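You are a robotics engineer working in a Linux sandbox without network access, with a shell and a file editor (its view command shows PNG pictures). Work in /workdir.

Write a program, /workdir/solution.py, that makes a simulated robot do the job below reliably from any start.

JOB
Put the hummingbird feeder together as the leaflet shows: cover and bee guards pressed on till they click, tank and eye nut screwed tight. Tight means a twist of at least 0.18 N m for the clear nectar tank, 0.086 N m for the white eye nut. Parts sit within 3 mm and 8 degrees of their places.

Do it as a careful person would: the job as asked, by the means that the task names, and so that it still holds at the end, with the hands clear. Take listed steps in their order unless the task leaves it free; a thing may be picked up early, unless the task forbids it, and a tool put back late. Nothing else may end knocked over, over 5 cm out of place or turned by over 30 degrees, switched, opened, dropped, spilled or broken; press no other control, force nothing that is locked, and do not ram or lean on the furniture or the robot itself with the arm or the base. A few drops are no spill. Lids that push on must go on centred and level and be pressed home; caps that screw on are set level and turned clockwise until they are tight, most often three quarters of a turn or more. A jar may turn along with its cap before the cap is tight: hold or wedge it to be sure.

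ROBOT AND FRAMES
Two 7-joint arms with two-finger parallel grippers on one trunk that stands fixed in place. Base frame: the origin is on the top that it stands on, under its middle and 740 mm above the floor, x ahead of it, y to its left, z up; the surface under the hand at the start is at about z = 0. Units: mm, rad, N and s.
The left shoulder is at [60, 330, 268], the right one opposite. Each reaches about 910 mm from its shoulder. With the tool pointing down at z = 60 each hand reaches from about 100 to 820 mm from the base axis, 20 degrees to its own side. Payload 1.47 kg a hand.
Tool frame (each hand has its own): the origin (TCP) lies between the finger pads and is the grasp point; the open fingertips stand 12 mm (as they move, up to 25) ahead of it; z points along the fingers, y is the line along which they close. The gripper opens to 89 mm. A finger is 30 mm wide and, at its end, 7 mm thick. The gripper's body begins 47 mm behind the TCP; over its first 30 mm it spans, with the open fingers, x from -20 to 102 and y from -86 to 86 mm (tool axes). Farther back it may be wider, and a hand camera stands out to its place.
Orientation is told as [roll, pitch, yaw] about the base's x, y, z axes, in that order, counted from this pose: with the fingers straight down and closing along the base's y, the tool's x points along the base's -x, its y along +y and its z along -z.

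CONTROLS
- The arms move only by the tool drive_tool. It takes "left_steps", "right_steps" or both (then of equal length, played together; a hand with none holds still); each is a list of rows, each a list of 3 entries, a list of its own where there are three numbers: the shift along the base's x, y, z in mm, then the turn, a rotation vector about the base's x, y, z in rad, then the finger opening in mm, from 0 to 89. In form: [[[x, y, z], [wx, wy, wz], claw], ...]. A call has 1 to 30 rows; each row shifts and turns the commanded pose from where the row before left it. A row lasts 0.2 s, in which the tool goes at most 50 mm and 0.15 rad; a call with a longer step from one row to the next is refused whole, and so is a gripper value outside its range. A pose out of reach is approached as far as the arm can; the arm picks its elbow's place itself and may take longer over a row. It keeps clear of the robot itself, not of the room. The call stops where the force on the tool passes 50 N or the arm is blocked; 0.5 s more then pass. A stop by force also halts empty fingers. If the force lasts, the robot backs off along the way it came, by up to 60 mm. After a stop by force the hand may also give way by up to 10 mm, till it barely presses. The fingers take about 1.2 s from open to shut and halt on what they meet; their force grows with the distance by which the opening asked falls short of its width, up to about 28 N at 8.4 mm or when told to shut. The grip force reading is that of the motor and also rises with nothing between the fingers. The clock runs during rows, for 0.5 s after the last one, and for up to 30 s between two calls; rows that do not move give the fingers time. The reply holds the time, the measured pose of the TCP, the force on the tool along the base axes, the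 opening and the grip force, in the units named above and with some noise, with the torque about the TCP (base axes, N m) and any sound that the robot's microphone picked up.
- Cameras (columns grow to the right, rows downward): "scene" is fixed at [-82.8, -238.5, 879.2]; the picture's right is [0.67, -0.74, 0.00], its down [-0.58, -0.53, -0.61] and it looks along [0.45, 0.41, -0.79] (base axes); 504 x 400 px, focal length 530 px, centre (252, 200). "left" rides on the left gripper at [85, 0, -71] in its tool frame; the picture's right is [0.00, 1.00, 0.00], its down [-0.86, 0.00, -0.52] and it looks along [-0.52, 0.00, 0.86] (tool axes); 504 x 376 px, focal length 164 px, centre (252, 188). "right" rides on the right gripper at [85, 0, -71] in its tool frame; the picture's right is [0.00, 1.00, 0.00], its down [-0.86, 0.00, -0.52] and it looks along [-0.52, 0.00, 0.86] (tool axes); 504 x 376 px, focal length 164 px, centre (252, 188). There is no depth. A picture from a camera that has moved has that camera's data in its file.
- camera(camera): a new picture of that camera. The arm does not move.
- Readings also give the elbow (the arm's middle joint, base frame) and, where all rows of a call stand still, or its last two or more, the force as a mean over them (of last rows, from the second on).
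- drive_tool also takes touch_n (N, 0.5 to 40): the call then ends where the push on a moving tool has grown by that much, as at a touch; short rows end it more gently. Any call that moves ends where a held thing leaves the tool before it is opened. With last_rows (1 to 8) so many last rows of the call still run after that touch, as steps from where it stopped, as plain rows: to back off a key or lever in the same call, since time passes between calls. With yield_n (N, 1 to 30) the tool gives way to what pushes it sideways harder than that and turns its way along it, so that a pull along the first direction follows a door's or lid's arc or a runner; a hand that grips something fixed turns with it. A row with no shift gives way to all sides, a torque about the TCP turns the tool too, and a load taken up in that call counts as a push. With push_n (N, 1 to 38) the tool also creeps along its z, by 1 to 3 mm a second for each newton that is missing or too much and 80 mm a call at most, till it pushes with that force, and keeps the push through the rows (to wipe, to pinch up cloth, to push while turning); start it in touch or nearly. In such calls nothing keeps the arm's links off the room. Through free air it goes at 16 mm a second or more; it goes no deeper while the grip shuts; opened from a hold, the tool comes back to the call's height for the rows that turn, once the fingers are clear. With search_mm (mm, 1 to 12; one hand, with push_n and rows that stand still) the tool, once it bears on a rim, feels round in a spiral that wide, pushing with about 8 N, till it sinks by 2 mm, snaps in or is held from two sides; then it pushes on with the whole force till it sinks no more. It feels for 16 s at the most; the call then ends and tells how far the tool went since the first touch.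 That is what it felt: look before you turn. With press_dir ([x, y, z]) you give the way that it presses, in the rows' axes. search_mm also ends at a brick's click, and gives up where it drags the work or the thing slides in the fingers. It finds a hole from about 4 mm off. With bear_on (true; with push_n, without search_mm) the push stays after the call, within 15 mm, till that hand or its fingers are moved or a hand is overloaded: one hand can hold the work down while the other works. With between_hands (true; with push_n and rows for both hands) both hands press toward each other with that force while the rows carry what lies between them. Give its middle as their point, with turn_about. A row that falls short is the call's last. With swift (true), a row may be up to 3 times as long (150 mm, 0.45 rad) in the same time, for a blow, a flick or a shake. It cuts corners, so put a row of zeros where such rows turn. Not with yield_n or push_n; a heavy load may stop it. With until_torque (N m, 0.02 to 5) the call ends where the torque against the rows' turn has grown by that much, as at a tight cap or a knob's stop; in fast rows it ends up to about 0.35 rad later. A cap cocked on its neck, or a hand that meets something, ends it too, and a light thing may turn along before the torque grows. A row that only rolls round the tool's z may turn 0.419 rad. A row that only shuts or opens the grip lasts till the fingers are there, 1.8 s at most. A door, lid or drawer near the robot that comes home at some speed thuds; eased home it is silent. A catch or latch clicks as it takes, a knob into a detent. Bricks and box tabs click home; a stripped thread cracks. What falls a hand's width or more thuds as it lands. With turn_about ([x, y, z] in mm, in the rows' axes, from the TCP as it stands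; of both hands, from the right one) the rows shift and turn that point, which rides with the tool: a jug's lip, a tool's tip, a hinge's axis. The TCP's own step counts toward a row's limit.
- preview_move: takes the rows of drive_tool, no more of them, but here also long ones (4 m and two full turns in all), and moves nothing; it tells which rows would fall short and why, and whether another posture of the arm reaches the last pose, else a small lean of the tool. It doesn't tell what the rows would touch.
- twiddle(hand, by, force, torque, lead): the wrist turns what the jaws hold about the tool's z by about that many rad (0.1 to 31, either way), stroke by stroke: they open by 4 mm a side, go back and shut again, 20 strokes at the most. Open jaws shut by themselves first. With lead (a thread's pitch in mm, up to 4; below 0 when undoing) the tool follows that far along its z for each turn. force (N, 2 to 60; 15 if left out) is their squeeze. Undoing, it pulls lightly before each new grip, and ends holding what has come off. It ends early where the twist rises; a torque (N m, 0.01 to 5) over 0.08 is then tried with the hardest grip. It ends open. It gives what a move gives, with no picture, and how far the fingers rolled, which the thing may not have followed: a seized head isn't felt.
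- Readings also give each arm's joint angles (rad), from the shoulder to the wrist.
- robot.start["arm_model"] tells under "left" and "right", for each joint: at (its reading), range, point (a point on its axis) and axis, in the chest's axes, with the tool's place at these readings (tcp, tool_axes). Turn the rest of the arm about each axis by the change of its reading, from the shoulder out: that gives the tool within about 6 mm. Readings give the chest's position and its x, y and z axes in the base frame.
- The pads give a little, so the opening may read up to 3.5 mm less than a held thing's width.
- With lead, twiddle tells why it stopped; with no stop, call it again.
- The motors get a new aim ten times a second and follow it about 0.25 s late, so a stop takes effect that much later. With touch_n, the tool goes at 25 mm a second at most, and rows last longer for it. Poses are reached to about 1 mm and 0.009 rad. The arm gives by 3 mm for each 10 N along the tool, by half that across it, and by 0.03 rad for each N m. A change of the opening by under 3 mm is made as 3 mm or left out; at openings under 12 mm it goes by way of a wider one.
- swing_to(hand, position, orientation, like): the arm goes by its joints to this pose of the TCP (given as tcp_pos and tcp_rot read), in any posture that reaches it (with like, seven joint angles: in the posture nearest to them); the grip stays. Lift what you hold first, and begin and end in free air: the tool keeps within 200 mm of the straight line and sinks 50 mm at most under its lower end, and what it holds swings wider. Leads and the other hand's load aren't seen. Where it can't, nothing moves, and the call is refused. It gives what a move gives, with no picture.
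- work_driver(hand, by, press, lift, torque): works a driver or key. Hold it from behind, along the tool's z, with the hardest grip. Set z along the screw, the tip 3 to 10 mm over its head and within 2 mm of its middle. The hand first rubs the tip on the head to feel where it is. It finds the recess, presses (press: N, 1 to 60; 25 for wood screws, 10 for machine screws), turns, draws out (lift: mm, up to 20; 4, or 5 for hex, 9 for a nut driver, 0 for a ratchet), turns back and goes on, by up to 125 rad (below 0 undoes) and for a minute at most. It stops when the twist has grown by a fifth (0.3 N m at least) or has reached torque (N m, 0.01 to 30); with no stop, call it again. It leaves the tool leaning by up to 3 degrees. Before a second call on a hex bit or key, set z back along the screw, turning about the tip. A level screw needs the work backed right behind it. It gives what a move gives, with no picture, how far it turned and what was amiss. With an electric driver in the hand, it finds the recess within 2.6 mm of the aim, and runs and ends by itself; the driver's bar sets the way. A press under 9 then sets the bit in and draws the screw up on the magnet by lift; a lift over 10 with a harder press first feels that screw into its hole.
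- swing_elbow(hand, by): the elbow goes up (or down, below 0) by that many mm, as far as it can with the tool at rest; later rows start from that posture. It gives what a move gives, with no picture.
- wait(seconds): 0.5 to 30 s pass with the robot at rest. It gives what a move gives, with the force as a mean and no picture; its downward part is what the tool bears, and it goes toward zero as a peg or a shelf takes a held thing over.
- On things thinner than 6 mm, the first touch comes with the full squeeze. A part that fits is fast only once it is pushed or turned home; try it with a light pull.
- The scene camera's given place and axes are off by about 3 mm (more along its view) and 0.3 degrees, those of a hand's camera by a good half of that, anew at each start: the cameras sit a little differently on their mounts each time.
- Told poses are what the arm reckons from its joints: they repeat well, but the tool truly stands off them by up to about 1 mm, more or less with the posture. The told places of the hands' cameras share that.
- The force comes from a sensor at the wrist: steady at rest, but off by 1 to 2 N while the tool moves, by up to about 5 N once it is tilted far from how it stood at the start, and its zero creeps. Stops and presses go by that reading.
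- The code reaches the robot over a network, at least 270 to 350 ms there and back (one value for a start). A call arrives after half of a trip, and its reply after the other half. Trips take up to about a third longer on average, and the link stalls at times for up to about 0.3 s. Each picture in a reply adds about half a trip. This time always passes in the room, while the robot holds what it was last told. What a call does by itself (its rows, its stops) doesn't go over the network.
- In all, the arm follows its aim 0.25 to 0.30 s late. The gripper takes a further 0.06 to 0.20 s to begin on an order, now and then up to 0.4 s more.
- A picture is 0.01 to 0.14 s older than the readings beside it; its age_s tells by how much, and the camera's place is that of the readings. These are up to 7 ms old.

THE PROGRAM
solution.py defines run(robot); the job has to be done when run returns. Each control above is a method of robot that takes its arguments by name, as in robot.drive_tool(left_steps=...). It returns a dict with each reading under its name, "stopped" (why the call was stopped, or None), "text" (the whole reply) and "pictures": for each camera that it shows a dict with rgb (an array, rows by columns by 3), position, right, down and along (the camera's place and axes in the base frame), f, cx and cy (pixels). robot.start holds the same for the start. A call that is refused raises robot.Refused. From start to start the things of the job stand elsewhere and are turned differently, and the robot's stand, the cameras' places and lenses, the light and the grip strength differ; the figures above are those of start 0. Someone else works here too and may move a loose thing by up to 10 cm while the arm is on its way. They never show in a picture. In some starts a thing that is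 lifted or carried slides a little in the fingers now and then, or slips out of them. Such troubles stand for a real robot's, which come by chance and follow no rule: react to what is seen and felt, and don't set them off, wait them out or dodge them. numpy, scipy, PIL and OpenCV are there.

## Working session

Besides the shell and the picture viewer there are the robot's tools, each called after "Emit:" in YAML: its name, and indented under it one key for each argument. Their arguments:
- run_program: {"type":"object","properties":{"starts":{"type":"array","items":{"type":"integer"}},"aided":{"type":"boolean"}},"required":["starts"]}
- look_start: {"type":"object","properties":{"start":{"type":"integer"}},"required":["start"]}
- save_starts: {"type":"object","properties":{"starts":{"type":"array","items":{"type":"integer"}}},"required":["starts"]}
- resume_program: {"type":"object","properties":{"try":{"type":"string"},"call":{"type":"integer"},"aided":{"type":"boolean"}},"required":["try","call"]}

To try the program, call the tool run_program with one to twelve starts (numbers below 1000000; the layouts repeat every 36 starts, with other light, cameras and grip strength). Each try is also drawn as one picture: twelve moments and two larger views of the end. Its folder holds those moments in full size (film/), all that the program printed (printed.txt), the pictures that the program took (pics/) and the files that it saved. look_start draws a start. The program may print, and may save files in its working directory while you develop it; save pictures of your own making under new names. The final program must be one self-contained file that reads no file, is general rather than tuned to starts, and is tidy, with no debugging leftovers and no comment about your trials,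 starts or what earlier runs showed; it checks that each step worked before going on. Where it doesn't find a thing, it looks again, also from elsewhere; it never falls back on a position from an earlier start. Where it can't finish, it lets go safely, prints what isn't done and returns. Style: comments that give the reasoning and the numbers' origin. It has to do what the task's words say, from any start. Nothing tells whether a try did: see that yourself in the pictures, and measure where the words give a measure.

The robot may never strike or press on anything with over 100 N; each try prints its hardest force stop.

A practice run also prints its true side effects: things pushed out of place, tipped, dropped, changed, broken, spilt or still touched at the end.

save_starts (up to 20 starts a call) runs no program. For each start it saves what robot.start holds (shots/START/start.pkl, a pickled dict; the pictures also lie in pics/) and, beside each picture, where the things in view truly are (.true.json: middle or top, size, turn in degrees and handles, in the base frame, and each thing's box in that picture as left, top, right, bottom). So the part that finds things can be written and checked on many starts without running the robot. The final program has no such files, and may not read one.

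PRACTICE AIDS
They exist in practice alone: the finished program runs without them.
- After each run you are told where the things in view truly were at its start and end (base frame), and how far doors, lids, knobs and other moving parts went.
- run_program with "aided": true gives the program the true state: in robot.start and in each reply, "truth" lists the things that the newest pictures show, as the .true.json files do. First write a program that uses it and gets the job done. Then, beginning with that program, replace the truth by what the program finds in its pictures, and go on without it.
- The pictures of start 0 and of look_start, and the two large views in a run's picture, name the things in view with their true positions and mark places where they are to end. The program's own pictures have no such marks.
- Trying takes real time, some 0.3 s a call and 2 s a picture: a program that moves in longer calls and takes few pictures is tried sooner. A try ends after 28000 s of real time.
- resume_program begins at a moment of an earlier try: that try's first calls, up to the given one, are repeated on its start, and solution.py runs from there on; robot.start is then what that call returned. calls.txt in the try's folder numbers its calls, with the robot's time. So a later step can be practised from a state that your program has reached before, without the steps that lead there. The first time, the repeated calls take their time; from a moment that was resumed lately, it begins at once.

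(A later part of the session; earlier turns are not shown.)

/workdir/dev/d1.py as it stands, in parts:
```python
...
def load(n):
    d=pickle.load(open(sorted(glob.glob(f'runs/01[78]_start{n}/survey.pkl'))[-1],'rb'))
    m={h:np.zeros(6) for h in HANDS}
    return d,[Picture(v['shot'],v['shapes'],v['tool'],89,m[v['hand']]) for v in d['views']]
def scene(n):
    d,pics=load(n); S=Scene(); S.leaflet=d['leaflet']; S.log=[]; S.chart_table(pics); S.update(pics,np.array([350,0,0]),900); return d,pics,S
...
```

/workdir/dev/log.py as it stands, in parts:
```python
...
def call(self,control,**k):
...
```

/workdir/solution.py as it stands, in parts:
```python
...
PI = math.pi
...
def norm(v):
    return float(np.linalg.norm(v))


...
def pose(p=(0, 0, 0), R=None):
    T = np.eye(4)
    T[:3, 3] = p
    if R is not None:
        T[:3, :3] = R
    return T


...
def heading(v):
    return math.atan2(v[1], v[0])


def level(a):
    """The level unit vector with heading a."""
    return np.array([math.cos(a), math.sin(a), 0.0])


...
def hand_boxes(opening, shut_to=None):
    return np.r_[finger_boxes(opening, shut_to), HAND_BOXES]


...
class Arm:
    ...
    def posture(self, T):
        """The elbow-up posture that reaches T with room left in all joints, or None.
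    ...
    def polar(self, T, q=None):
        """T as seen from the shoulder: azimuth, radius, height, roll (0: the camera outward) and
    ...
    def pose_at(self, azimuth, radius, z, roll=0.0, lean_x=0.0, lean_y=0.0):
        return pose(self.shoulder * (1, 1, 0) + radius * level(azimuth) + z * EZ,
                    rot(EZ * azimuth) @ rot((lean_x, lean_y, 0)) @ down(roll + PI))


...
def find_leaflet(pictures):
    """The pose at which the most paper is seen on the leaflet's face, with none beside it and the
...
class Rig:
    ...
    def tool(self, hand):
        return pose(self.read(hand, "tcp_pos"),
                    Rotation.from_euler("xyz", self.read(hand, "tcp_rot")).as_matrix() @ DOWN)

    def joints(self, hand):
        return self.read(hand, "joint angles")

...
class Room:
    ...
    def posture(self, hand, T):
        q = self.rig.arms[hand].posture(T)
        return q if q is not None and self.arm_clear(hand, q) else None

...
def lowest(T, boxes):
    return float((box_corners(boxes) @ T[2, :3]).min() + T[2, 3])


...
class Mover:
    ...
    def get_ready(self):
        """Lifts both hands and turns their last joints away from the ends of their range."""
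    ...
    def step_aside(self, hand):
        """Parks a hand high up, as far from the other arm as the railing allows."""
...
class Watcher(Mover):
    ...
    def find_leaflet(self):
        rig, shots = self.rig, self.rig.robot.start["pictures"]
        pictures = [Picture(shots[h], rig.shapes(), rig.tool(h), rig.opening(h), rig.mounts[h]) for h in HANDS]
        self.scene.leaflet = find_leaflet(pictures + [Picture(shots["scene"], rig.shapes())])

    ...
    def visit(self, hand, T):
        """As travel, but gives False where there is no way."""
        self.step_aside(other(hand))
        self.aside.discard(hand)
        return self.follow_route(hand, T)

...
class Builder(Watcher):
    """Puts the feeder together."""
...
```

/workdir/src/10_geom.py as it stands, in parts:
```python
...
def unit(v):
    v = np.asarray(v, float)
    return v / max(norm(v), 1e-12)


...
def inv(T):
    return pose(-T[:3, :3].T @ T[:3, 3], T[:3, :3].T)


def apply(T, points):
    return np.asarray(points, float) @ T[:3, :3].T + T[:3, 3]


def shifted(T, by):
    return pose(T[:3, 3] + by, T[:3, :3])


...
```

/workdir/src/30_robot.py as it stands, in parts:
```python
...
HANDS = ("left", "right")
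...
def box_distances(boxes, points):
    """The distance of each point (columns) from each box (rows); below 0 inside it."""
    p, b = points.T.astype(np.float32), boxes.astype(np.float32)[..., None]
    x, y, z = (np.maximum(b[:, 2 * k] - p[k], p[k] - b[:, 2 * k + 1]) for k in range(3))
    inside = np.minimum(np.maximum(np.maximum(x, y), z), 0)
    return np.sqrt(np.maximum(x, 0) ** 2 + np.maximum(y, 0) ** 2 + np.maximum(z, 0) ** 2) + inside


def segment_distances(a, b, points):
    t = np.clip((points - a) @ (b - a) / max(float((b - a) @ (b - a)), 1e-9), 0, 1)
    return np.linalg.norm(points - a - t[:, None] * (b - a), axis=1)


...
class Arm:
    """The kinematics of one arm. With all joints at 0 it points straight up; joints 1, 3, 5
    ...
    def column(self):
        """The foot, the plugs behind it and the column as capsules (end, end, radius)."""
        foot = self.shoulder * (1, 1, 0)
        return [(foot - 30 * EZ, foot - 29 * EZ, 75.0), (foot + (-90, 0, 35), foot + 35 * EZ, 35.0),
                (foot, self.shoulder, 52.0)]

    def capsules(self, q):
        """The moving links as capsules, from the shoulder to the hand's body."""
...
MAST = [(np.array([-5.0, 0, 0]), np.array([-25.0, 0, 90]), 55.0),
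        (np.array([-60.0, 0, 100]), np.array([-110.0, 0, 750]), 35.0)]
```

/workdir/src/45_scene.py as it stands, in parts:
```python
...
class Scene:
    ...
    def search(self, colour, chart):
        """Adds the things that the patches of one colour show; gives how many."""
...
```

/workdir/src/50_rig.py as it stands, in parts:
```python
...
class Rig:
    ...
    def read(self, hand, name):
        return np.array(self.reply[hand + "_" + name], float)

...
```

View /workdir/runs/021_start0/film.png

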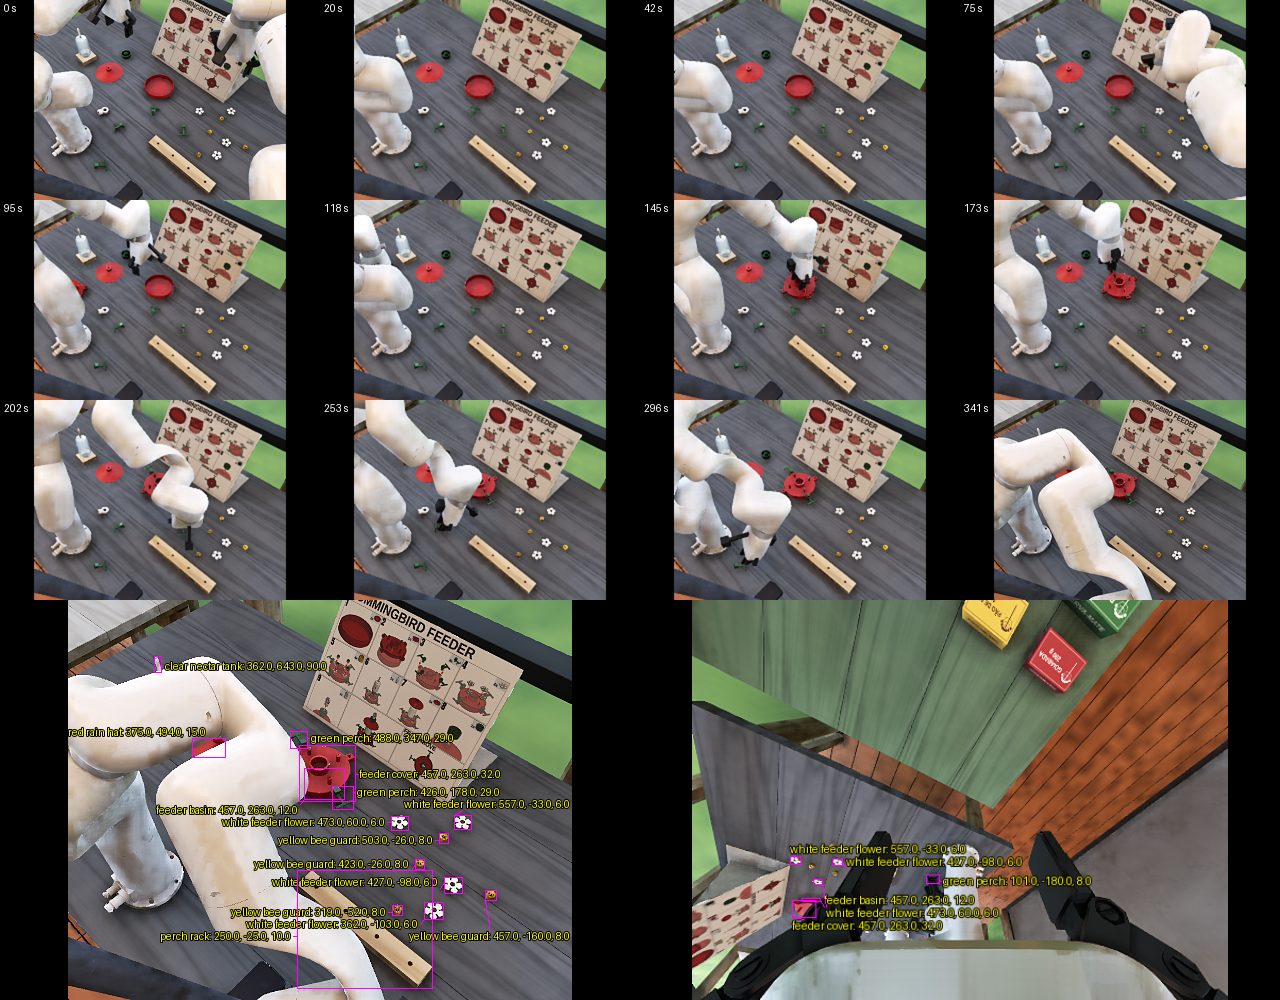

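```bash
cd /workdir && grep -A45 '^#198 246s feeder' runs/021_start0/log.txt | cut -c1-200; python3 dev/replay.py runs/021_start0 100000 "
r=b.rig; arm=r.arms['left']; T=r.tool('left'); q=r.joints('left'); R=b.room(); a=arm.polar(T,q); print(a,q)
for dz in (0,25,50,80,120,170,230,300):
    U=arm.pose_at(*(a+(0,0,dz,0,0,0))); print(dz,R.hand_gap(U,89),R.hand_gap(U,25),arm.posture(U))
"
```

```text
#198 246s feeder covered basin [457.  262.4  16.1] yaw -110.0 tilt 0.1 0.93
199 pre l ['left hand would fall short: row 8, 9, 10, 11, 12 (row 8: the arm would meet the other arm; short by 30.0 mm and 0.017 rad; another posture of the arm reaches the last pose)']
200 pre l ['left hand would fall short: row 9, 10, 11, 12, 13 (row 9: the arm would meet the other arm; short by 37.0 mm and 0.017 rad; another posture of the arm reaches the last pose)']
201 pre l ['left hand would fall short: row 9, 10, 11, 12, 13 (row 9: the arm would meet the other arm; short by 42.0 mm and 0.017 rad; another posture of the arm reaches the last pose)']
202 pre l ['left hand would fall short: row 9, 10, 11, 12, 13 (row 9: the arm would meet the other arm; short by 30.0 mm and 0.017 rad; another posture of the arm reaches the last pose)']
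203 pre l ['left hand would fall short: row 10, 11, 12, 13, 14, 15 (row 10: the arm would meet the other arm; short by 44.0 mm and 0.017 rad; another posture of the arm reaches the last pose)']
204 pre l ["left hand would fall short: row 9, 10, 11, 12 (row 9: the arm would meet the robot's body; short by 93.0 mm and 0.105 rad; another posture of the arm reaches the last pose)"]
205 pre l ['left hand would fall short: row 8, 9, 10, 11 (row 8: the arm would meet the other arm; short by 52.0 mm and 0.035 rad; another posture of the arm reaches the last pose)']
206 pre l ['left hand would fall short: row 9, 10, 11, 12 (row 9: the arm would meet the other arm; short by 62.0 mm and 0.035 rad; another posture of the arm reaches the last pose)']
207 pre l ['left hand would fall short: row 9, 10, 11, 12 (row 9: the arm would meet the other arm; short by 39.0 mm and 0.017 rad; another posture of the arm reaches the last pose)']
208 pre l ['left hand would fall short: row 9, 10, 11, 12, 13 (row 9: the arm would meet the other arm; short by 48.0 mm and 0.017 rad; another posture of the arm reaches the last pose)']
209 pre l ['left hand would fall short: row 9, 10, 11, 12, 13 (row 9: the arm would meet the other arm; short by 49.0 mm and 0.017 rad; another posture of the arm reaches the last pose)']
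210 pre l ['left hand would fall short: row 9, 10, 11, 12, 13 (row 9: the arm would meet the other arm; short by 33.0 mm and 0.017 rad; another posture of the arm reaches the last pose)']
211 pre l ['left hand would fall short: row 10, 11, 12, 13, 14, 15 (row 10: the arm would meet the other arm; short by 54.0 mm and 0.017 rad; another posture of the arm reaches the last pose)']
212 pre l ["left hand would fall short: row 9, 10, 11, 12, 13 (row 9: the arm would meet the robot's body; short by 9.0 mm and 0.0 rad; another posture of the arm reaches the last pose)"]
213 pre l ['left hand would fall short: row 9, 10, 11 (row 9: the arm would meet the other arm; short by 66.0 mm and 0.035 rad; another posture of the arm reaches the last pose)']
214 pre l ['left hand would fall short: row 9, 10, 11, 12 (row 9: the arm would meet the other arm; short by 75.0 mm and 0.035 rad; another posture of the arm reaches the last pose)']
215 pre l ['left hand would fall short: row 9, 10, 11, 12 (row 9: the arm would meet the other arm; short by 67.0 mm and 0.035 rad; another posture of the arm reaches the last pose)']
216 pre l ['left hand would fall short: row 9, 10, 11, 12, 13 (row 9: the arm would meet the other arm; short by 68.0 mm and 0.035 rad; another posture of the arm reaches the last pose)']
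217 pre l ['left hand would fall short: row 9, 10, 11, 12, 13 (row 9: the arm would meet the other arm; short by 50.0 mm and 0.017 rad; another posture of the arm reaches the last pose)']
218 pre l ['left hand would fall short: row 10, 11, 12, 13, 14 (row 10: the arm would meet the other arm; short by 70.0 mm and 0.035 rad; another posture of the arm reaches the last pose)']
219 pre l ['left hand would fall short: row 10, 11, 12, 13, 14, 15 (row 10: the arm would meet the other arm; short by 77.0 mm and 0.035 rad; another posture of the arm reaches the last pose)']
220 pre l ["left hand would fall short: row 9, 10, 11, 12, 13 (row 9: the arm would meet the robot's body; short by 11.0 mm and 0.017 rad; another posture of the arm reaches the last pose)"]
221 pre l ['left hand would fall short: row 9, 10, 11 (row 9: the arm would meet the other arm; short by 94.0 mm and 0.052 rad; another posture of the arm reaches the last pose)']
222 pre l ['left hand would fall short: row 9, 10, 11, 12 (row 9: the arm would meet the other arm; short by 94.0 mm and 0.052 rad; another posture of the arm reaches the last pose)']
223 pre l ['left hand would fall short: row 9, 10, 11, 12 (row 9: the arm would meet the other arm; short by 77.0 mm and 0.035 rad; another posture of the arm reaches the last pose)']
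224 pre l ['left hand would fall short: row 10, 11, 12, 13, 14 (row 10: the arm would meet the other arm; short by 101.0 mm and 0.052 rad; another posture of the arm reaches the last pose)']
225 pre l ['left hand would fall short: row 9, 10, 11, 12 (row 9: the arm would meet the other arm; short by 23.0 mm and 0.017 rad; another posture of the arm reaches the last pose)']
226 pre l ["left hand would fall short: row 10, 11, 12, 13, 14 (row 10: the arm would meet the robot's body; short by 23.0 mm and 0.017 rad; another posture of the arm reaches the last pose)"]
227 pre l ['left hand would fall short: row 7, 8 (row 7: the arm would meet the other arm; short by 10.0 mm and 0.017 rad; no clear posture reaches the last pose from here; it does with the tool turne
228 pre l 
229 dri l 17  p [151.2, -77.3, 88.6] r [0.   0.4  1.65] F [0.6, -0.3, -0.1] Tz -0.03 op 12.8 sw 4 q7 -0.785 
230 cam l 
231 dri l 3  p [97.2, -143.3, 88.7] r [0.   0.4  1.65] F [0.4, -0.3, 0.2] Tz -0.02 op 12.8 sw -6 q7 0.4 
232 cam l 
#232 278s held perch [-0.4  -0.32  0.08] [-0.41 -0.02 -0.29] moved 0.67 found 0.69 0.77
233 pre l 
234 dri l 16  p [102.1, -179.9, 45.5] r [ 0.    0.5  -3.14] F [0.4, -0.3, -0.4] Tz 0.03 op 12.8 sw -8 q7 2.265 
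235 dri l 10 {'touch_n': 3} p [101.9, -180.0, 36.1] r [ 0.    0.49 -3.14] F [0.5, 0.2, 0.8] Tz 0.0 op 12.8 sw -8 q7 2.279 ['stopped in row 9 (left hand): touch']
236 dri l 1  p [101.9, -180.0, 36.0] r [ 0.    0.49 -3.14] F [0.2, -0.1, 0.2] Tz 0.0 op 25.0 sw -8 q7 2.279 
237 dri l 2  p [92.8, -179.7, 52.1] r [ 0.    0.49 -3.14] F [0.4, -0.1, -0.3] Tz 0.01 op 25.0 sw -8 q7 2.264 
#237 286s ===== perch try 3
#237 286s plan perch [212.7 653.8  12.4] yaw 149.8 tilt 20.7 left Seat cost 1.15 w 13.0 lean 21>0 to [387. 288.  28.]
#237 287s TROUBLE the left hand can't get a view
#237 287s ===== perch try 4
#237 287s plan perch [212.7 653.8  12.4] yaw 149.8 tilt 20.7 left Seat cost 1.15 w 13.0 lean 21>0 to [387. 288.  28.]
Trouble: the left hand can't get a view.
Trouble: the left hand can't get a view.
Trouble: the left hand can't get a view.
Trouble: the left hand can't get a view.
Trouble: the left hand can't get a view.
Trouble: the left hand can't get a view.
[ -1.51 510.67  52.1    1.51   0.49  -0.03] [ 1.39  0.47  0.32  2.   -0.83  0.94  2.26]
0 2.9964752197265625 8.588458061218262 [ 1.71  0.45 -0.04  2.02 -0.66  0.84  2.16]
25 2.953540802001953 17.194595336914062 [ 1.76  0.4  -0.09  2.02 -0.61  0.88  2.11]
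50 2.9608612060546875 11.33270263671875 [ 1.63  0.35  0.06  2.01 -0.64  0.95  2.11]
80 -7.9072418212890625 10.617782592773438 [ 1.66  0.3   0.03  1.99 -0.6   1.01  2.06]
120 -28.22134780883789 5.792869567871094 [ 1.65  0.24  0.05  1.95 -0.57  1.09  2.01]
170 -30.04071044921875 1.95928955078125 [ 1.56  0.18  0.16  1.88 -0.56  1.21  1.95]
230 -13.583984375 9.069541931152344 [ 1.86  0.14 -0.15  1.77 -0.48  1.33  1.85]
300 36.371849060058594 40.0 [ 1.57  0.13  0.17  1.59 -0.51  1.52  1.8 ]
```

```bash
cd /workdir && cat > dev/p1.py <<'E'
def run(robot):
    b=Builder(robot); rig=b.rig
    b.find_leaflet(); b.get_ready(); b.step_aside('right'); b.scene.leaflet=None
    arm=rig.arms['left']; rng=np.random.default_rng(1); out=[]
    b.visit('left',arm.pose_at(-0.7,430,200))
    T0=rig.tool('left'); a0=arm.polar(T0,rig.joints('left'))
    for n in range(420):
        mode=n%3
        roll=rng.uniform(-2.5,2.5); z=rng.choice([15,30,60,100,160]); lean=rng.uniform(0,0.9)*level(rng.uniform(-PI,PI))[:2]*(rng.random()<.75)
        if mode==0:
            az=rng.uniform(-1.9,1.9); A=np.r_[az,330,z,roll,lean]; B=np.r_[az,60,z,roll,lean]
            if az<-1.3: A[1]=200
            TA,TB=arm.pose_at(*A),arm.pose_at(*B)
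        else:
            c=np.array([60,-330,z]) if mode==1 else np.array([-10,0,z])
            d=level(rng.uniform(0,1.3) if mode==1 else rng.uniform(-.6,1.0))
            p=c+300*d; s=p-arm.shoulder; A=np.r_[heading(s),norm(s[:2]),z,roll,lean]
            TA=arm.pose_at(*A); TB=pose(c+40*d,TA[:3,:3])
        if arm.posture(TA) is None or lowest(TA,hand_boxes(30))<0: continue
        way=[arm.pose_at(*v) for v in np.linspace(a0,A,7)[1:]]
        rows=rig.rows('left',way+[TB],np.inf,np.inf)
        rows=[[r[0],r[1],30] for r in rows]
        try: text=rig.call('preview_move',left_steps=rows)['text']
        except robot.Refused as e: continue
        out.append((mode,TA,TB,[l for l in text.split('\n') if 'row' in l]))
    pickle.dump((out,rig.joints('right'),robot.start['arm_model'],robot.start['chest position']),open('probe.pkl','wb'))
E
cat src/*.py dev/log.py dev/p1.py > solution.py
```

```text
(no output)
```

Emit:
run_program:
  starts: [0]

```text
start 0: the program ran to its end; ended at 92 s after 266 calls; force stops 0; side effects: none; picture: runs/022_start0/film.png
truly, at the start (base frame, mm): feeder basin middle [456.0, 264.0, 12.0], turned -98.0 degrees; green perch middle [55.0, 174.0, 8.0], turned -32.0 degrees; white feeder flower middle [473.0, 60.0, 6.0], turned 11.0 degrees; green perch middle [206.0, 243.0, 8.0], turned 144.0 degrees; white feeder flower middle [557.0, -33.0, 6.0], turned 31.0 degrees; green perch middle [362.0, 53.0, 8.0], turned -136.0 degrees; white feeder flower middle [427.0, -98.0, 6.0], turned 12.0 degrees; green perch middle [352.0, 195.0, 8.0], turned 27.0 degrees; white feeder flower middle [362.0, -103.0, 6.0], turned -8.0 degrees; red rain hat middle [375.0, 494.0, 15.0], turned -174.0 degrees; green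 ant moat middle [497.0, 514.0, 11.0], turned 164.0 degrees; feeder cover middle [178.0, 534.0, 16.0], turned 60.0 degrees; yellow bee guard middle [503.0, -26.0, 8.0], turned -118.0 degrees; yellow bee guard middle [423.0, -26.0, 8.0], turned 19.0 degrees; yellow bee guard middle [319.0, -52.0, 8.0], turned 162.0 degrees; yellow bee guard middle [457.0, -160.0, 8.0], turned 108.0 degrees
truly, at the end (base frame, mm): feeder basin middle [456.0, 264.0, 12.0], turned -98.0 degrees; green perch middle [55.0, 174.0, 8.0], turned -32.0 degrees; white feeder flower middle [473.0, 60.0, 6.0], turned 11.0 degrees; green perch middle [206.0, 243.0, 8.0], turned 144.0 degrees; white feeder flower middle [557.0, -33.0, 6.0], turned 31.0 degrees; green perch middle [362.0, 53.0, 8.0], turned -136.0 degrees; white feeder flower middle [427.0, -98.0, 6.0], turned 12.0 degrees; green perch middle [352.0, 195.0, 8.0], turned 27.0 degrees; white feeder flower middle [362.0, -103.0, 6.0], turned -8.0 degrees; red rain hat middle [375.0, 494.0, 15.0], turned -174.0 degrees; green ant moat middle [497.0, 514.0, 11.0], turned 164.0 degrees; feeder cover middle [178.0, 534.0, 16.0], turned 60.0 degrees; yellow bee guard middle [503.0, -26.0, 8.0], turned -118.0 degrees; yellow bee guard middle [423.0, -26.0, 8.0], turned 19.0 degrees; yellow bee guard middle [319.0, -52.0, 8.0], turned 162.0 degrees; yellow bee guard middle [457.0, -160.0, 8.0], turned 108.0 degrees
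```

```bash
cd /workdir && cat > dev/p2.py <<'E'
import glob,pickle,types
for f in sorted(glob.glob('/workdir/src/*.py')): exec(compile(open(f).read(),f,'exec'))
np.set_printoptions(precision=1,suppress=True,linewidth=170)
out,qr,model,chest=pickle.load(open('runs/022_start0/probe.pkl','rb'))
st={'arm_model':model,'chest position':chest}; arms={h:Arm(st,h) for h in HANDS}; arm=arms['left']
def balls(caps): return np.array([np.r_[p,r] for a,b,r in caps for p in np.linspace(a,b,2+int(norm(b-a)/20))])
R=arms['right']
sets={'own':balls(arm.column()+[(arm.shoulder,arm.shoulder,85.)]),'mast':balls(MAST),'oth':balls(R.column()+[(R.shoulder,R.shoulder,85.)]),'link':balls(R.capsules(qr)[:3])}
rows=[]
for mode,TA,TB,text in out:
    m=re.search(r'\(row (\d+): (.*?); short by ([\d.]+) mm and ([\d.]+)',text[0])
    if not m or m[1]!='7': continue
    T=shifted(TB,unit((TA-TB)[:3,3])*float(m[3])); q=arm.posture(T); B=hand_boxes(30)
    g={}
    for k,s in sets.items():
        d=box_distances(B,apply(inv(T),s[:,:3]))-s[:,3]
        caps=[] if q is None else [(segment_distances(a,b,s[:,:3])-s[:,3]).min()-r for a,b,r in arm.capsules(q)[2:4]]
        g[k]=(round(d.min()),int(d.min(1).argmin()),[round(c) for c in caps])
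    rows.append((m[2][-14:],mode,arm.polar(T),g,float(m[4]),q))
for r in sorted(rows,key=lambda r:(r[0],r[1])):
    ks={0:['own'],1:['oth','link'],2:['mast']}[r[1]]
    print(r[0],r[1],r[2][1:].round(1),[r[3][k] for k in ks],r[4],'' if r[5] is None else round(r[5][3],2))
E
python3 dev/p2.py | cut -c1-140 | awk 'NR%3!=0' | head -120
```

```text
 the other arm 1 [477.8 160.    1.7   0.3   0.1] [(48, 10, [113, 58]), (25, 10, [93, 37])] 0.0 1.94
 the other arm 1 [494.6 100.    2.1   0.3   0.2] [(44, 10, [74, 28]), (22, 10, [51, 8])] 0.0 1.84
 the other arm 1 [662.  100.    1.8   0.3  -0.1] [(-2, 10, [10, -5]), (-3, 10, [-4, -2])] 0.0 1.32
 the other arm 1 [492.5 160.   -1.7   0.1  -0.1] [(51, 9, [146, 96]), (24, 9, [126, 72])] 0.0 2.15
 the other arm 1 [642.5  60.    1.5   0.    0. ] [(10, 10, [9, 1]), (7, 10, [-11, -5])] 0.0 1.41
 the other arm 1 [529.1 100.    0.2   0.2   0. ] [(46, 10, [94, 47]), (26, 10, [70, 27])] 0.0 1.95
 the other arm 1 [588.9 100.    0.2   0.1  -0.5] [(29, 9, [122, 68]), (5, 9, [94, 42])] 0.0 2.15
 the other arm 1 [618.1  60.    1.   -0.    0.3] [(-4, 10, [-8, -6]), (6, 10, [-18, -7])] 0.0 1.12
 the other arm 1 [562.7 160.    1.3  -0.4   0.5] [(13, 11, []), (1, 11, [])] 0.0 
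 the other arm 1 [609.1 160.   -2.2  -0.    0.1] [(37, 12, [104, 105]), (14, 12, [88, 94])] 0.0 1.27
 the other arm 1 [666.7 100.   -0.6   0.    0. ] [(-7, 9, [11, 14]), (3, 9, [0, 12])] 0.0 1.22
 the other arm 1 [560.1  60.    2.3  -0.1   0.1] [(20, 10, [40, 17]), (-5, 10, [15, 2])] 0.0 1.7
 the other arm 1 [459.4 160.   -0.2   0.1  -0.4] [(50, 12, [222, 174]), (23, 12, [200, 154])] 0.0 2.53
 the other arm 1 [586.3  60.   -0.3   0.    0. ] [(12, 10, [47, 18]), (1, 10, [21, 2])] 0.0 1.73
 the other arm 1 [487.9 100.    1.4   0.    0. ] [(46, 9, [116, 63]), (21, 9, [92, 41])] 0.0 2.14
 the other arm 1 [565.7 100.    2.1  -0.1  -0.3] [(38, 11, [111, 85]), (14, 11, [84, 60])] 0.0 2.15
 the other arm 1 [518.5 100.    2.5   0.    0. ] [(39, 11, [96, 49]), (18, 11, [72, 28])] 0.0 2.02
 the other arm 1 [569.9  60.    2.4   0.    0. ] [(23, 10, [55, 21]), (-4, 10, [28, 1])] 0.0 1.81
 the other arm 1 [507.3  60.    1.    0.3  -0.1] [(38, 10, [95, 33]), (11, 10, [71, 12])] 0.0 2.15
 the other arm 1 [539.3  30.   -1.6   0.    0. ] [(25, 10, [71, 26]), (0, 10, [43, 1])] 0.0 1.96
 the other arm 1 [543.4  60.   -1.5   0.    0. ] [(27, 10, [72, 31]), (5, 10, [45, 7])] 0.0 1.93
 the other arm 1 [535.3 100.    2.2   0.    0. ] [(35, 11, [87, 45]), (16, 11, [63, 26])] 0.0 1.95
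 the other arm 1 [647.5 160.    1.1   0.1   0. ] [(-5, 11, [52, 49]), (-1, 11, [26, 22])] 0.0 1.23
 the other arm 1 [496.6 160.    0.    0.1   0. ] [(22, 12, [126, 80]), (8, 12, [106, 54])] 0.0 2.0
 the other arm 1 [696.1 100.    2.5   0.5  -0.3] [(-7, 10, []), (-7, 10, [])] 0.0 
 the other arm 1 [468.1 160.   -1.9  -0.2  -0.1] [(71, 7, [177, 139]), (44, 7, [155, 119])] 0.0 2.25
 the other arm 1 [506.2 160.    0.2   0.1  -0.4] [(36, 12, [184, 140]), (14, 12, [161, 121])] 0.0 2.41
 the other arm 1 [495.3  30.   -2.3   0.1   0. ] [(51, 10, [93, 35]), (23, 10, [66, 8])] 0.0 2.11
 the other arm 1 [525.4  30.   -0.6   0.2   0. ] [(34, 10, [80, 29]), (7, 10, [52, 3])] 0.0 1.96
 the other arm 1 [455.6 100.   -0.7   0.1   0.2] [(46, 12, [109, 50]), (27, 10, [87, 29])] 0.0 2.11
 the other arm 1 [591.7  60.    2.7   0.    0. ] [(7, 10, [39, 13]), (-7, 10, [14, -1])] 0.0 1.7
 the other arm 1 [512.6 160.   -1.7  -0.    0.1] [(43, 12, [118, 85]), (20, 12, [98, 67])] 0.0 1.81
 the other arm 1 [575.7 100.    1.9   0.    0. ] [(22, 11, [64, 34]), (11, 11, [41, 20])] 0.0 1.76
 the other arm 1 [665.2 100.    1.1  -0.1  -0.7] [(13, 9, [35, 46]), (-4, 9, [9, 19])] 0.0 1.9
 the other arm 1 [440.4 100.   -1.3   0.1   0.3] [(41, 10, [93, 40]), (17, 10, [70, 18])] 0.0 1.98
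 the other arm 1 [602.9 100.    0.2   0.2  -0. ] [(22, 10, [46, 14]), (7, 10, [25, 5])] 0.0 1.63
 the other arm 1 [474.9 160.   -0.6   0.1  -0.4] [(50, 12, [220, 173]), (23, 12, [196, 152])] 0.0 2.52
 the other arm 1 [557.3  30.   -1.4   0.2  -0. ] [(27, 10, [74, 23]), (10, 10, [46, -1])] 0.0 1.88
 the other arm 1 [513.  160.    0.2   0.5  -0.2] [(30, 12, [128, 73]), (12, 9, [109, 57])] 0.0 2.15
 the other arm 1 [652.4  60.    1.6  -0.2  -0.1] [(15, 11, [17, 15]), (11, 10, [-6, 1])] 0.0 1.53
 the other arm 1 [578.3 100.    0.6   0.    0. ] [(22, 9, [62, 35]), (-2, 9, [39, 22])] 0.0 1.75
 the other arm 2 [304.7 100.   -0.1   0.3   0.8] [(31, 3, [72, 119])] 0.0 2.05
 the shoulder) 0 [128.  100.    0.1  -0.1   0. ] [(0, 11, [])] 0.0 
 the shoulder) 0 [163.   60.    0.9   0.    0. ] [(19, 10, [])] 0.0 
 the shoulder) 0 [168.   60.   -0.7   0.    0. ] [(24, 10, [])] 0.0 
 the shoulder) 0 [163.   60.    1.6   0.    0. ] [(36, 10, [])] 0.0 
 the shoulder) 0 [163.   60.    1.3   0.    0. ] [(29, 10, [])] 0.0 
 the shoulder) 0 [214.  160.    2.1  -0.5  -0.5] [(29, 9, [])] 0.0 
 the shoulder) 0 [140. 100.  -1.   0.   0.] [(-6, 9, [])] 0.0 
 the shoulder) 0 [142.   60.    0.3  -0.3   0. ] [(32, 10, [])] 0.0 
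 the shoulder) 0 [163.   60.    0.7   0.    0. ] [(19, 10, [])] 0.0 
 the shoulder) 0 [226.   30.   -0.7  -0.1  -0.3] [(19, 10, [])] 0.0 
 the shoulder) 0 [168.   60.    0.5   0.   -0. ] [(26, 10, [])] 0.0 
 the shoulder) 0 [196.  160.    1.4   0.1  -0.4] [(11, 9, [])] 0.0 
 the shoulder) 0 [105.   60.    0.1   0.    0.2] [(11, 11, [])] 0.0 
 the shoulder) 0 [227.  160.   -0.8  -0.3  -0.4] [(25, 10, [])] 0.0 
 the shoulder) 0 [163.   60.    0.1   0.    0. ] [(35, 10, [])] 0.0 
 the shoulder) 0 [238.  100.   -0.2  -0.   -0.3] [(41, 10, [])] 0.0 
e robot's body 0 [139.  100.   -1.4  -0.7   0.2] [(28, 3, [5, 46])] 0.0 2.97
e robot's body 0 [146.  160.   -1.4   0.    0. ] [(1, 3, [])] 0.0 
e robot's body 0 [107.  160.    2.4  -0.    0.7] [(16, 8, [51, 104])] 0.0 2.78
e robot's body 0 [184.   60.   -1.8   0.7  -0.5] [(32, 10, [])] 0.0 
e robot's body 0 [206.   30.    0.2   0.    0. ] [(75, 10, [])] 0.0 
e robot's body 0 [139.   60.    1.2   0.5   0.4] [(37, 7, [5, 46])] 0.0 2.97
e robot's body 0 [125.  160.   -2.    0.4   0.4] [(8, 3, [30, 76])] 0.0 2.87
e robot's body 0 [239.   60.    1.3   0.   -0.1] [(72, 10, [])] 0.0 
e robot's body 0 [123.  100.    2.1  -0.    0.1] [(-6, 9, [])] 0.0 
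e robot's body 0 [121.  100.    1.1   0.1   0.3] [(17, 9, [])] 0.0 
e robot's body 0 [114.  160.    0.4   0.7   0. ] [(-13, 9, [0, 40])] 0.0 2.99
e robot's body 0 [149.   60.    1.4   0.3   0.1] [(34, 7, [])] 0.0 
e robot's body 0 [205.  30.   2.   0.   0.] [(65, 10, [])] 0.0 
e robot's body 0 [250.   60.    0.4  -0.2  -0.2] [(78, 10, [])] 0.0 
e robot's body 0 [128.  160.    2.2   0.    0. ] [(-20, 9, [])] 0.0 
e robot's body 0 [147.   60.   -1.8  -0.6  -0. ] [(32, 3, [])] 0.0 
e robot's body 0 [137.  100.    1.7   0.3   0.2] [(28, 7, [-17, 21])] 0.0 3.06
e robot's body 0 [101.  160.    0.3  -0.    0.3] [(-20, 11, [-3, 36])] 0.0 3.01
e robot's body 0 [137.  100.   -1.3   0.6  -0. ] [(21, 3, [])] 0.0 
e robot's body 0 [115.  160.    1.    0.5   0.6] [(8, 7, [47, 99])] 0.0 2.79
e robot's body 0 [133.   60.   -0.1  -0.7  -0.2] [(13, 11, [])] 0.0 
e robot's body 0 [106.   60.    0.4   0.    0.4] [(24, 11, [])] 0.0 
e robot's body 0 [147.  160.   -1.7   0.    0. ] [(2, 3, [])] 0.0 
e robot's body 0 [150.  100.   -1.3   0.    0. ] [(9, 9, [])] 0.0 
e robot's body 0 [126.   60.    1.8   0.2   0.2] [(18, 7, [])] 0.0 
e robot's body 0 [195.   30.   -0.7   0.    0. ] [(51, 10, [])] 0.0 
e robot's body 0 [165.   30.   -0.9  -0.2   0.1] [(52, 10, [])] 0.0 
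e robot's body 0 [146.  100.   -0.8   0.4   0.1] [(30, 11, [])] 0.0 
e robot's body 0 [170.  160.    1.4   0.3  -0.3] [(-1, 9, [])] 0.0 
e robot's body 0 [128.  160.   -2.5   0.    0. ] [(-19, 12, [])] 0.0 
e robot's body 0 [229.   60.    2.2  -0.   -0.1] [(61, 10, [])] 0.0 
e robot's body 0 [119.  160.    0.5   0.1   0. ] [(-20, 11, [])] 0.0 
e robot's body 0 [192.   30.   -0.5   0.    0. ] [(50, 10, [])] 0.0 
e robot's body 0 [137. 160.  -2.   0.   0.] [(-8, 9, [])] 0.0 
e robot's body 0 [125.  160.    0.9  -0.3  -0.1] [(-28, 9, [])] 0.0 
e robot's body 0 [154.  160.   -1.3  -0.   -0.2] [(-7, 9, [])] 0.0 
e robot's body 0 [137. 160.  -2.   0.   0.] [(-9, 9, [])] 0.0 
e robot's body 0 [129.  160.   -1.9  -0.1   0.3] [(4, 3, [7, 48])] 0.0 2.97
e robot's body 0 [148.  160.    1.5  -0.1   0. ] [(4, 7, [])] 0.0 
e robot's body 1 [673.6 100.   -0.4  -0.1  -0.6] [(25, 3, [44, 55]), (12, 9, [16, 28])] 0.0 1.86
e robot's body 1 [625.8  60.    2.1  -0.7  -0.4] [(5, 4, [91, 103]), (64, 11, [66, 78])] 0.0 1.74
e robot's body 1 [591.6  60.    2.4   0.4  -0.5] [(5, 11, [61, 38]), (8, 10, [36, 25])] 0.0 2.02
e robot's body 1 [632.   30.   -1.1   0.    0. ] [(20, 12, [32, 27]), (21, 10, [11, 17])] 0.0 1.49
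e robot's body 1 [588.8  30.    0.2   0.    0. ] [(38, 10, [47, 22]), (20, 10, [20, 6])] 0.0 1.72
e robot's body 1 [616.5  60.   -0.   -0.3   0.2] [(29, 3, [47, 57]), (48, 9, [33, 45])] 0.0 1.24
e robot's body 1 [612.5 100.   -1.1   0.    0. ] [(12, 12, [55, 44]), (16, 10, [36, 37])] 0.0 1.57
e robot's body 1 [660.6 100.   -2.2   0.    0. ] [(3, 10, [18, 20]), (1, 13, [6, 18])] 0.0 1.26
e robot's body 1 [603.2 100.   -0.4  -0.4  -0. ] [(5, 9, [55, 56]), (-5, 9, [34, 41])] 0.0 1.61
e robot's body 1 [578.2  60.   -2.1  -0.2  -0.1] [(31, 7, [67, 49]), (12, 10, [40, 27])] 0.0 1.9
e robot's body 1 [457.9  60.    1.    0.4  -0.8] [(126, 3, [263, 223]), (141, 3, [247, 205])] 0.0 2.62
e robot's body 1 [636.5  60.    0.   -0.1  -0. ] [(38, 3, [37, 33]), (33, 10, [16, 24])] 0.0 1.49
e robot's body 1 [669.4 100.   -0.4   0.    0. ] [(15, 9, [22, 28]), (25, 9, [12, 24])] 0.0 1.19
e robot's body 1 [617.5  60.    0.4  -0.1  -0.1] [(33, 3, [53, 45]), (26, 10, [29, 30])] 0.0 1.67
e robot's body 1 [592.2  60.    1.4  -0.7  -0.4] [(32, 0, [122, 134]), (85, 11, [95, 107])] 0.0 1.9
e robot's body 1 [628.   60.   -0.2   0.2  -0.8] [(28, 3, [108, 78]), (35, 13, [88, 52])] 0.0 2.12
e robot's body 1 [657.8  60.   -1.7  -0.1   0.1] [(20, 12, [40, 49]), (51, 12, [29, 41])] 0.0 1.15
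e robot's body 2 [286.6 160.   -1.1   0.7   0.6] [(-13, 12, [-30, -12])] 0.0 2.23
e robot's body 2 [294.6  60.    2.7  -0.4   0.3] [(-12, 4, [67, 79])] 0.0 2.59
e robot's body 2 [282.2 160.    3.   -0.2   0.8] [(34, 7, [72, 101])] 0.0 2.15
e robot's body 2 [377.7  30.   -0.9  -0.1   0.2] [(16, 3, [77, 93])] 0.0 2.39
e robot's body 2 [308.7 160.   -1.2   0.    0. ] [(10, 12, [80, 70])] 0.0 2.69
e robot's body 2 [322. 160.   2.   0.   0.] [(12, 4, [45, 26])] 0.0 2.65
```

```bash
cd /workdir && python3 dev/replay.py runs/021_start0 198 "
L=frame('fit_on'); load=L['load']; plan=L['plan']; T=plan.rest@load.G; R=b.room(); P=Planner(R,'left',PERCH)
print(show(plan.rest), b.rig.arms['left'].polar(T), load.G, plan.G)
for s in b.seats(STEPS[1]):
    T=s.X@load.G; print(show(s.X),P.arm_cost([T]),P.arm_cost([T,shifted(T,58*EZ)]),R.hand_gap(T,25,13),b.rig.arms['left'].posture(T),b.rig.arms['left'].posture(plan.rest@plan.G))
" | tail -12
```

```text
replay ended: stop
[386.6 288.   28. ] yaw 160.0 tilt 0.0 [ -0.13 326.81  54.89  -0.22  -0.03  -0.13] [[-0.99  0.   -0.13  2.71]
 [ 0.    1.    0.    0.  ]
 [ 0.13  0.   -0.99 26.89]
 [ 0.    0.    0.    1.  ]] [[-0.99  0.   -0.13  2.6 ]
 [ 0.    1.    0.    0.  ]
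 [ 0.13  0.   -0.99 27.27]
 [ 0.    0.    0.    1.  ]]
[527.5 236.7  28. ] yaw -20.0 tilt 0.0 0.892257548296463 0.892257548296463 0.8711318969726562 [ 0.51  0.39 -0.32  2.06  0.14  0.84  2.9 ] [ 0.16 -0.17 -0.04  2.86  0.07  0.32 -0.3 ]
[386.6 288.1  28. ] yaw 160.0 tilt 0.0 0.026858870336883958 0.026858870336883958 0.8711318969726562 [ 0.16 -0.17 -0.04  2.86  0.07  0.32 -0.3 ] [ 0.16 -0.17 -0.04  2.86  0.07  0.32 -0.3 ]
```

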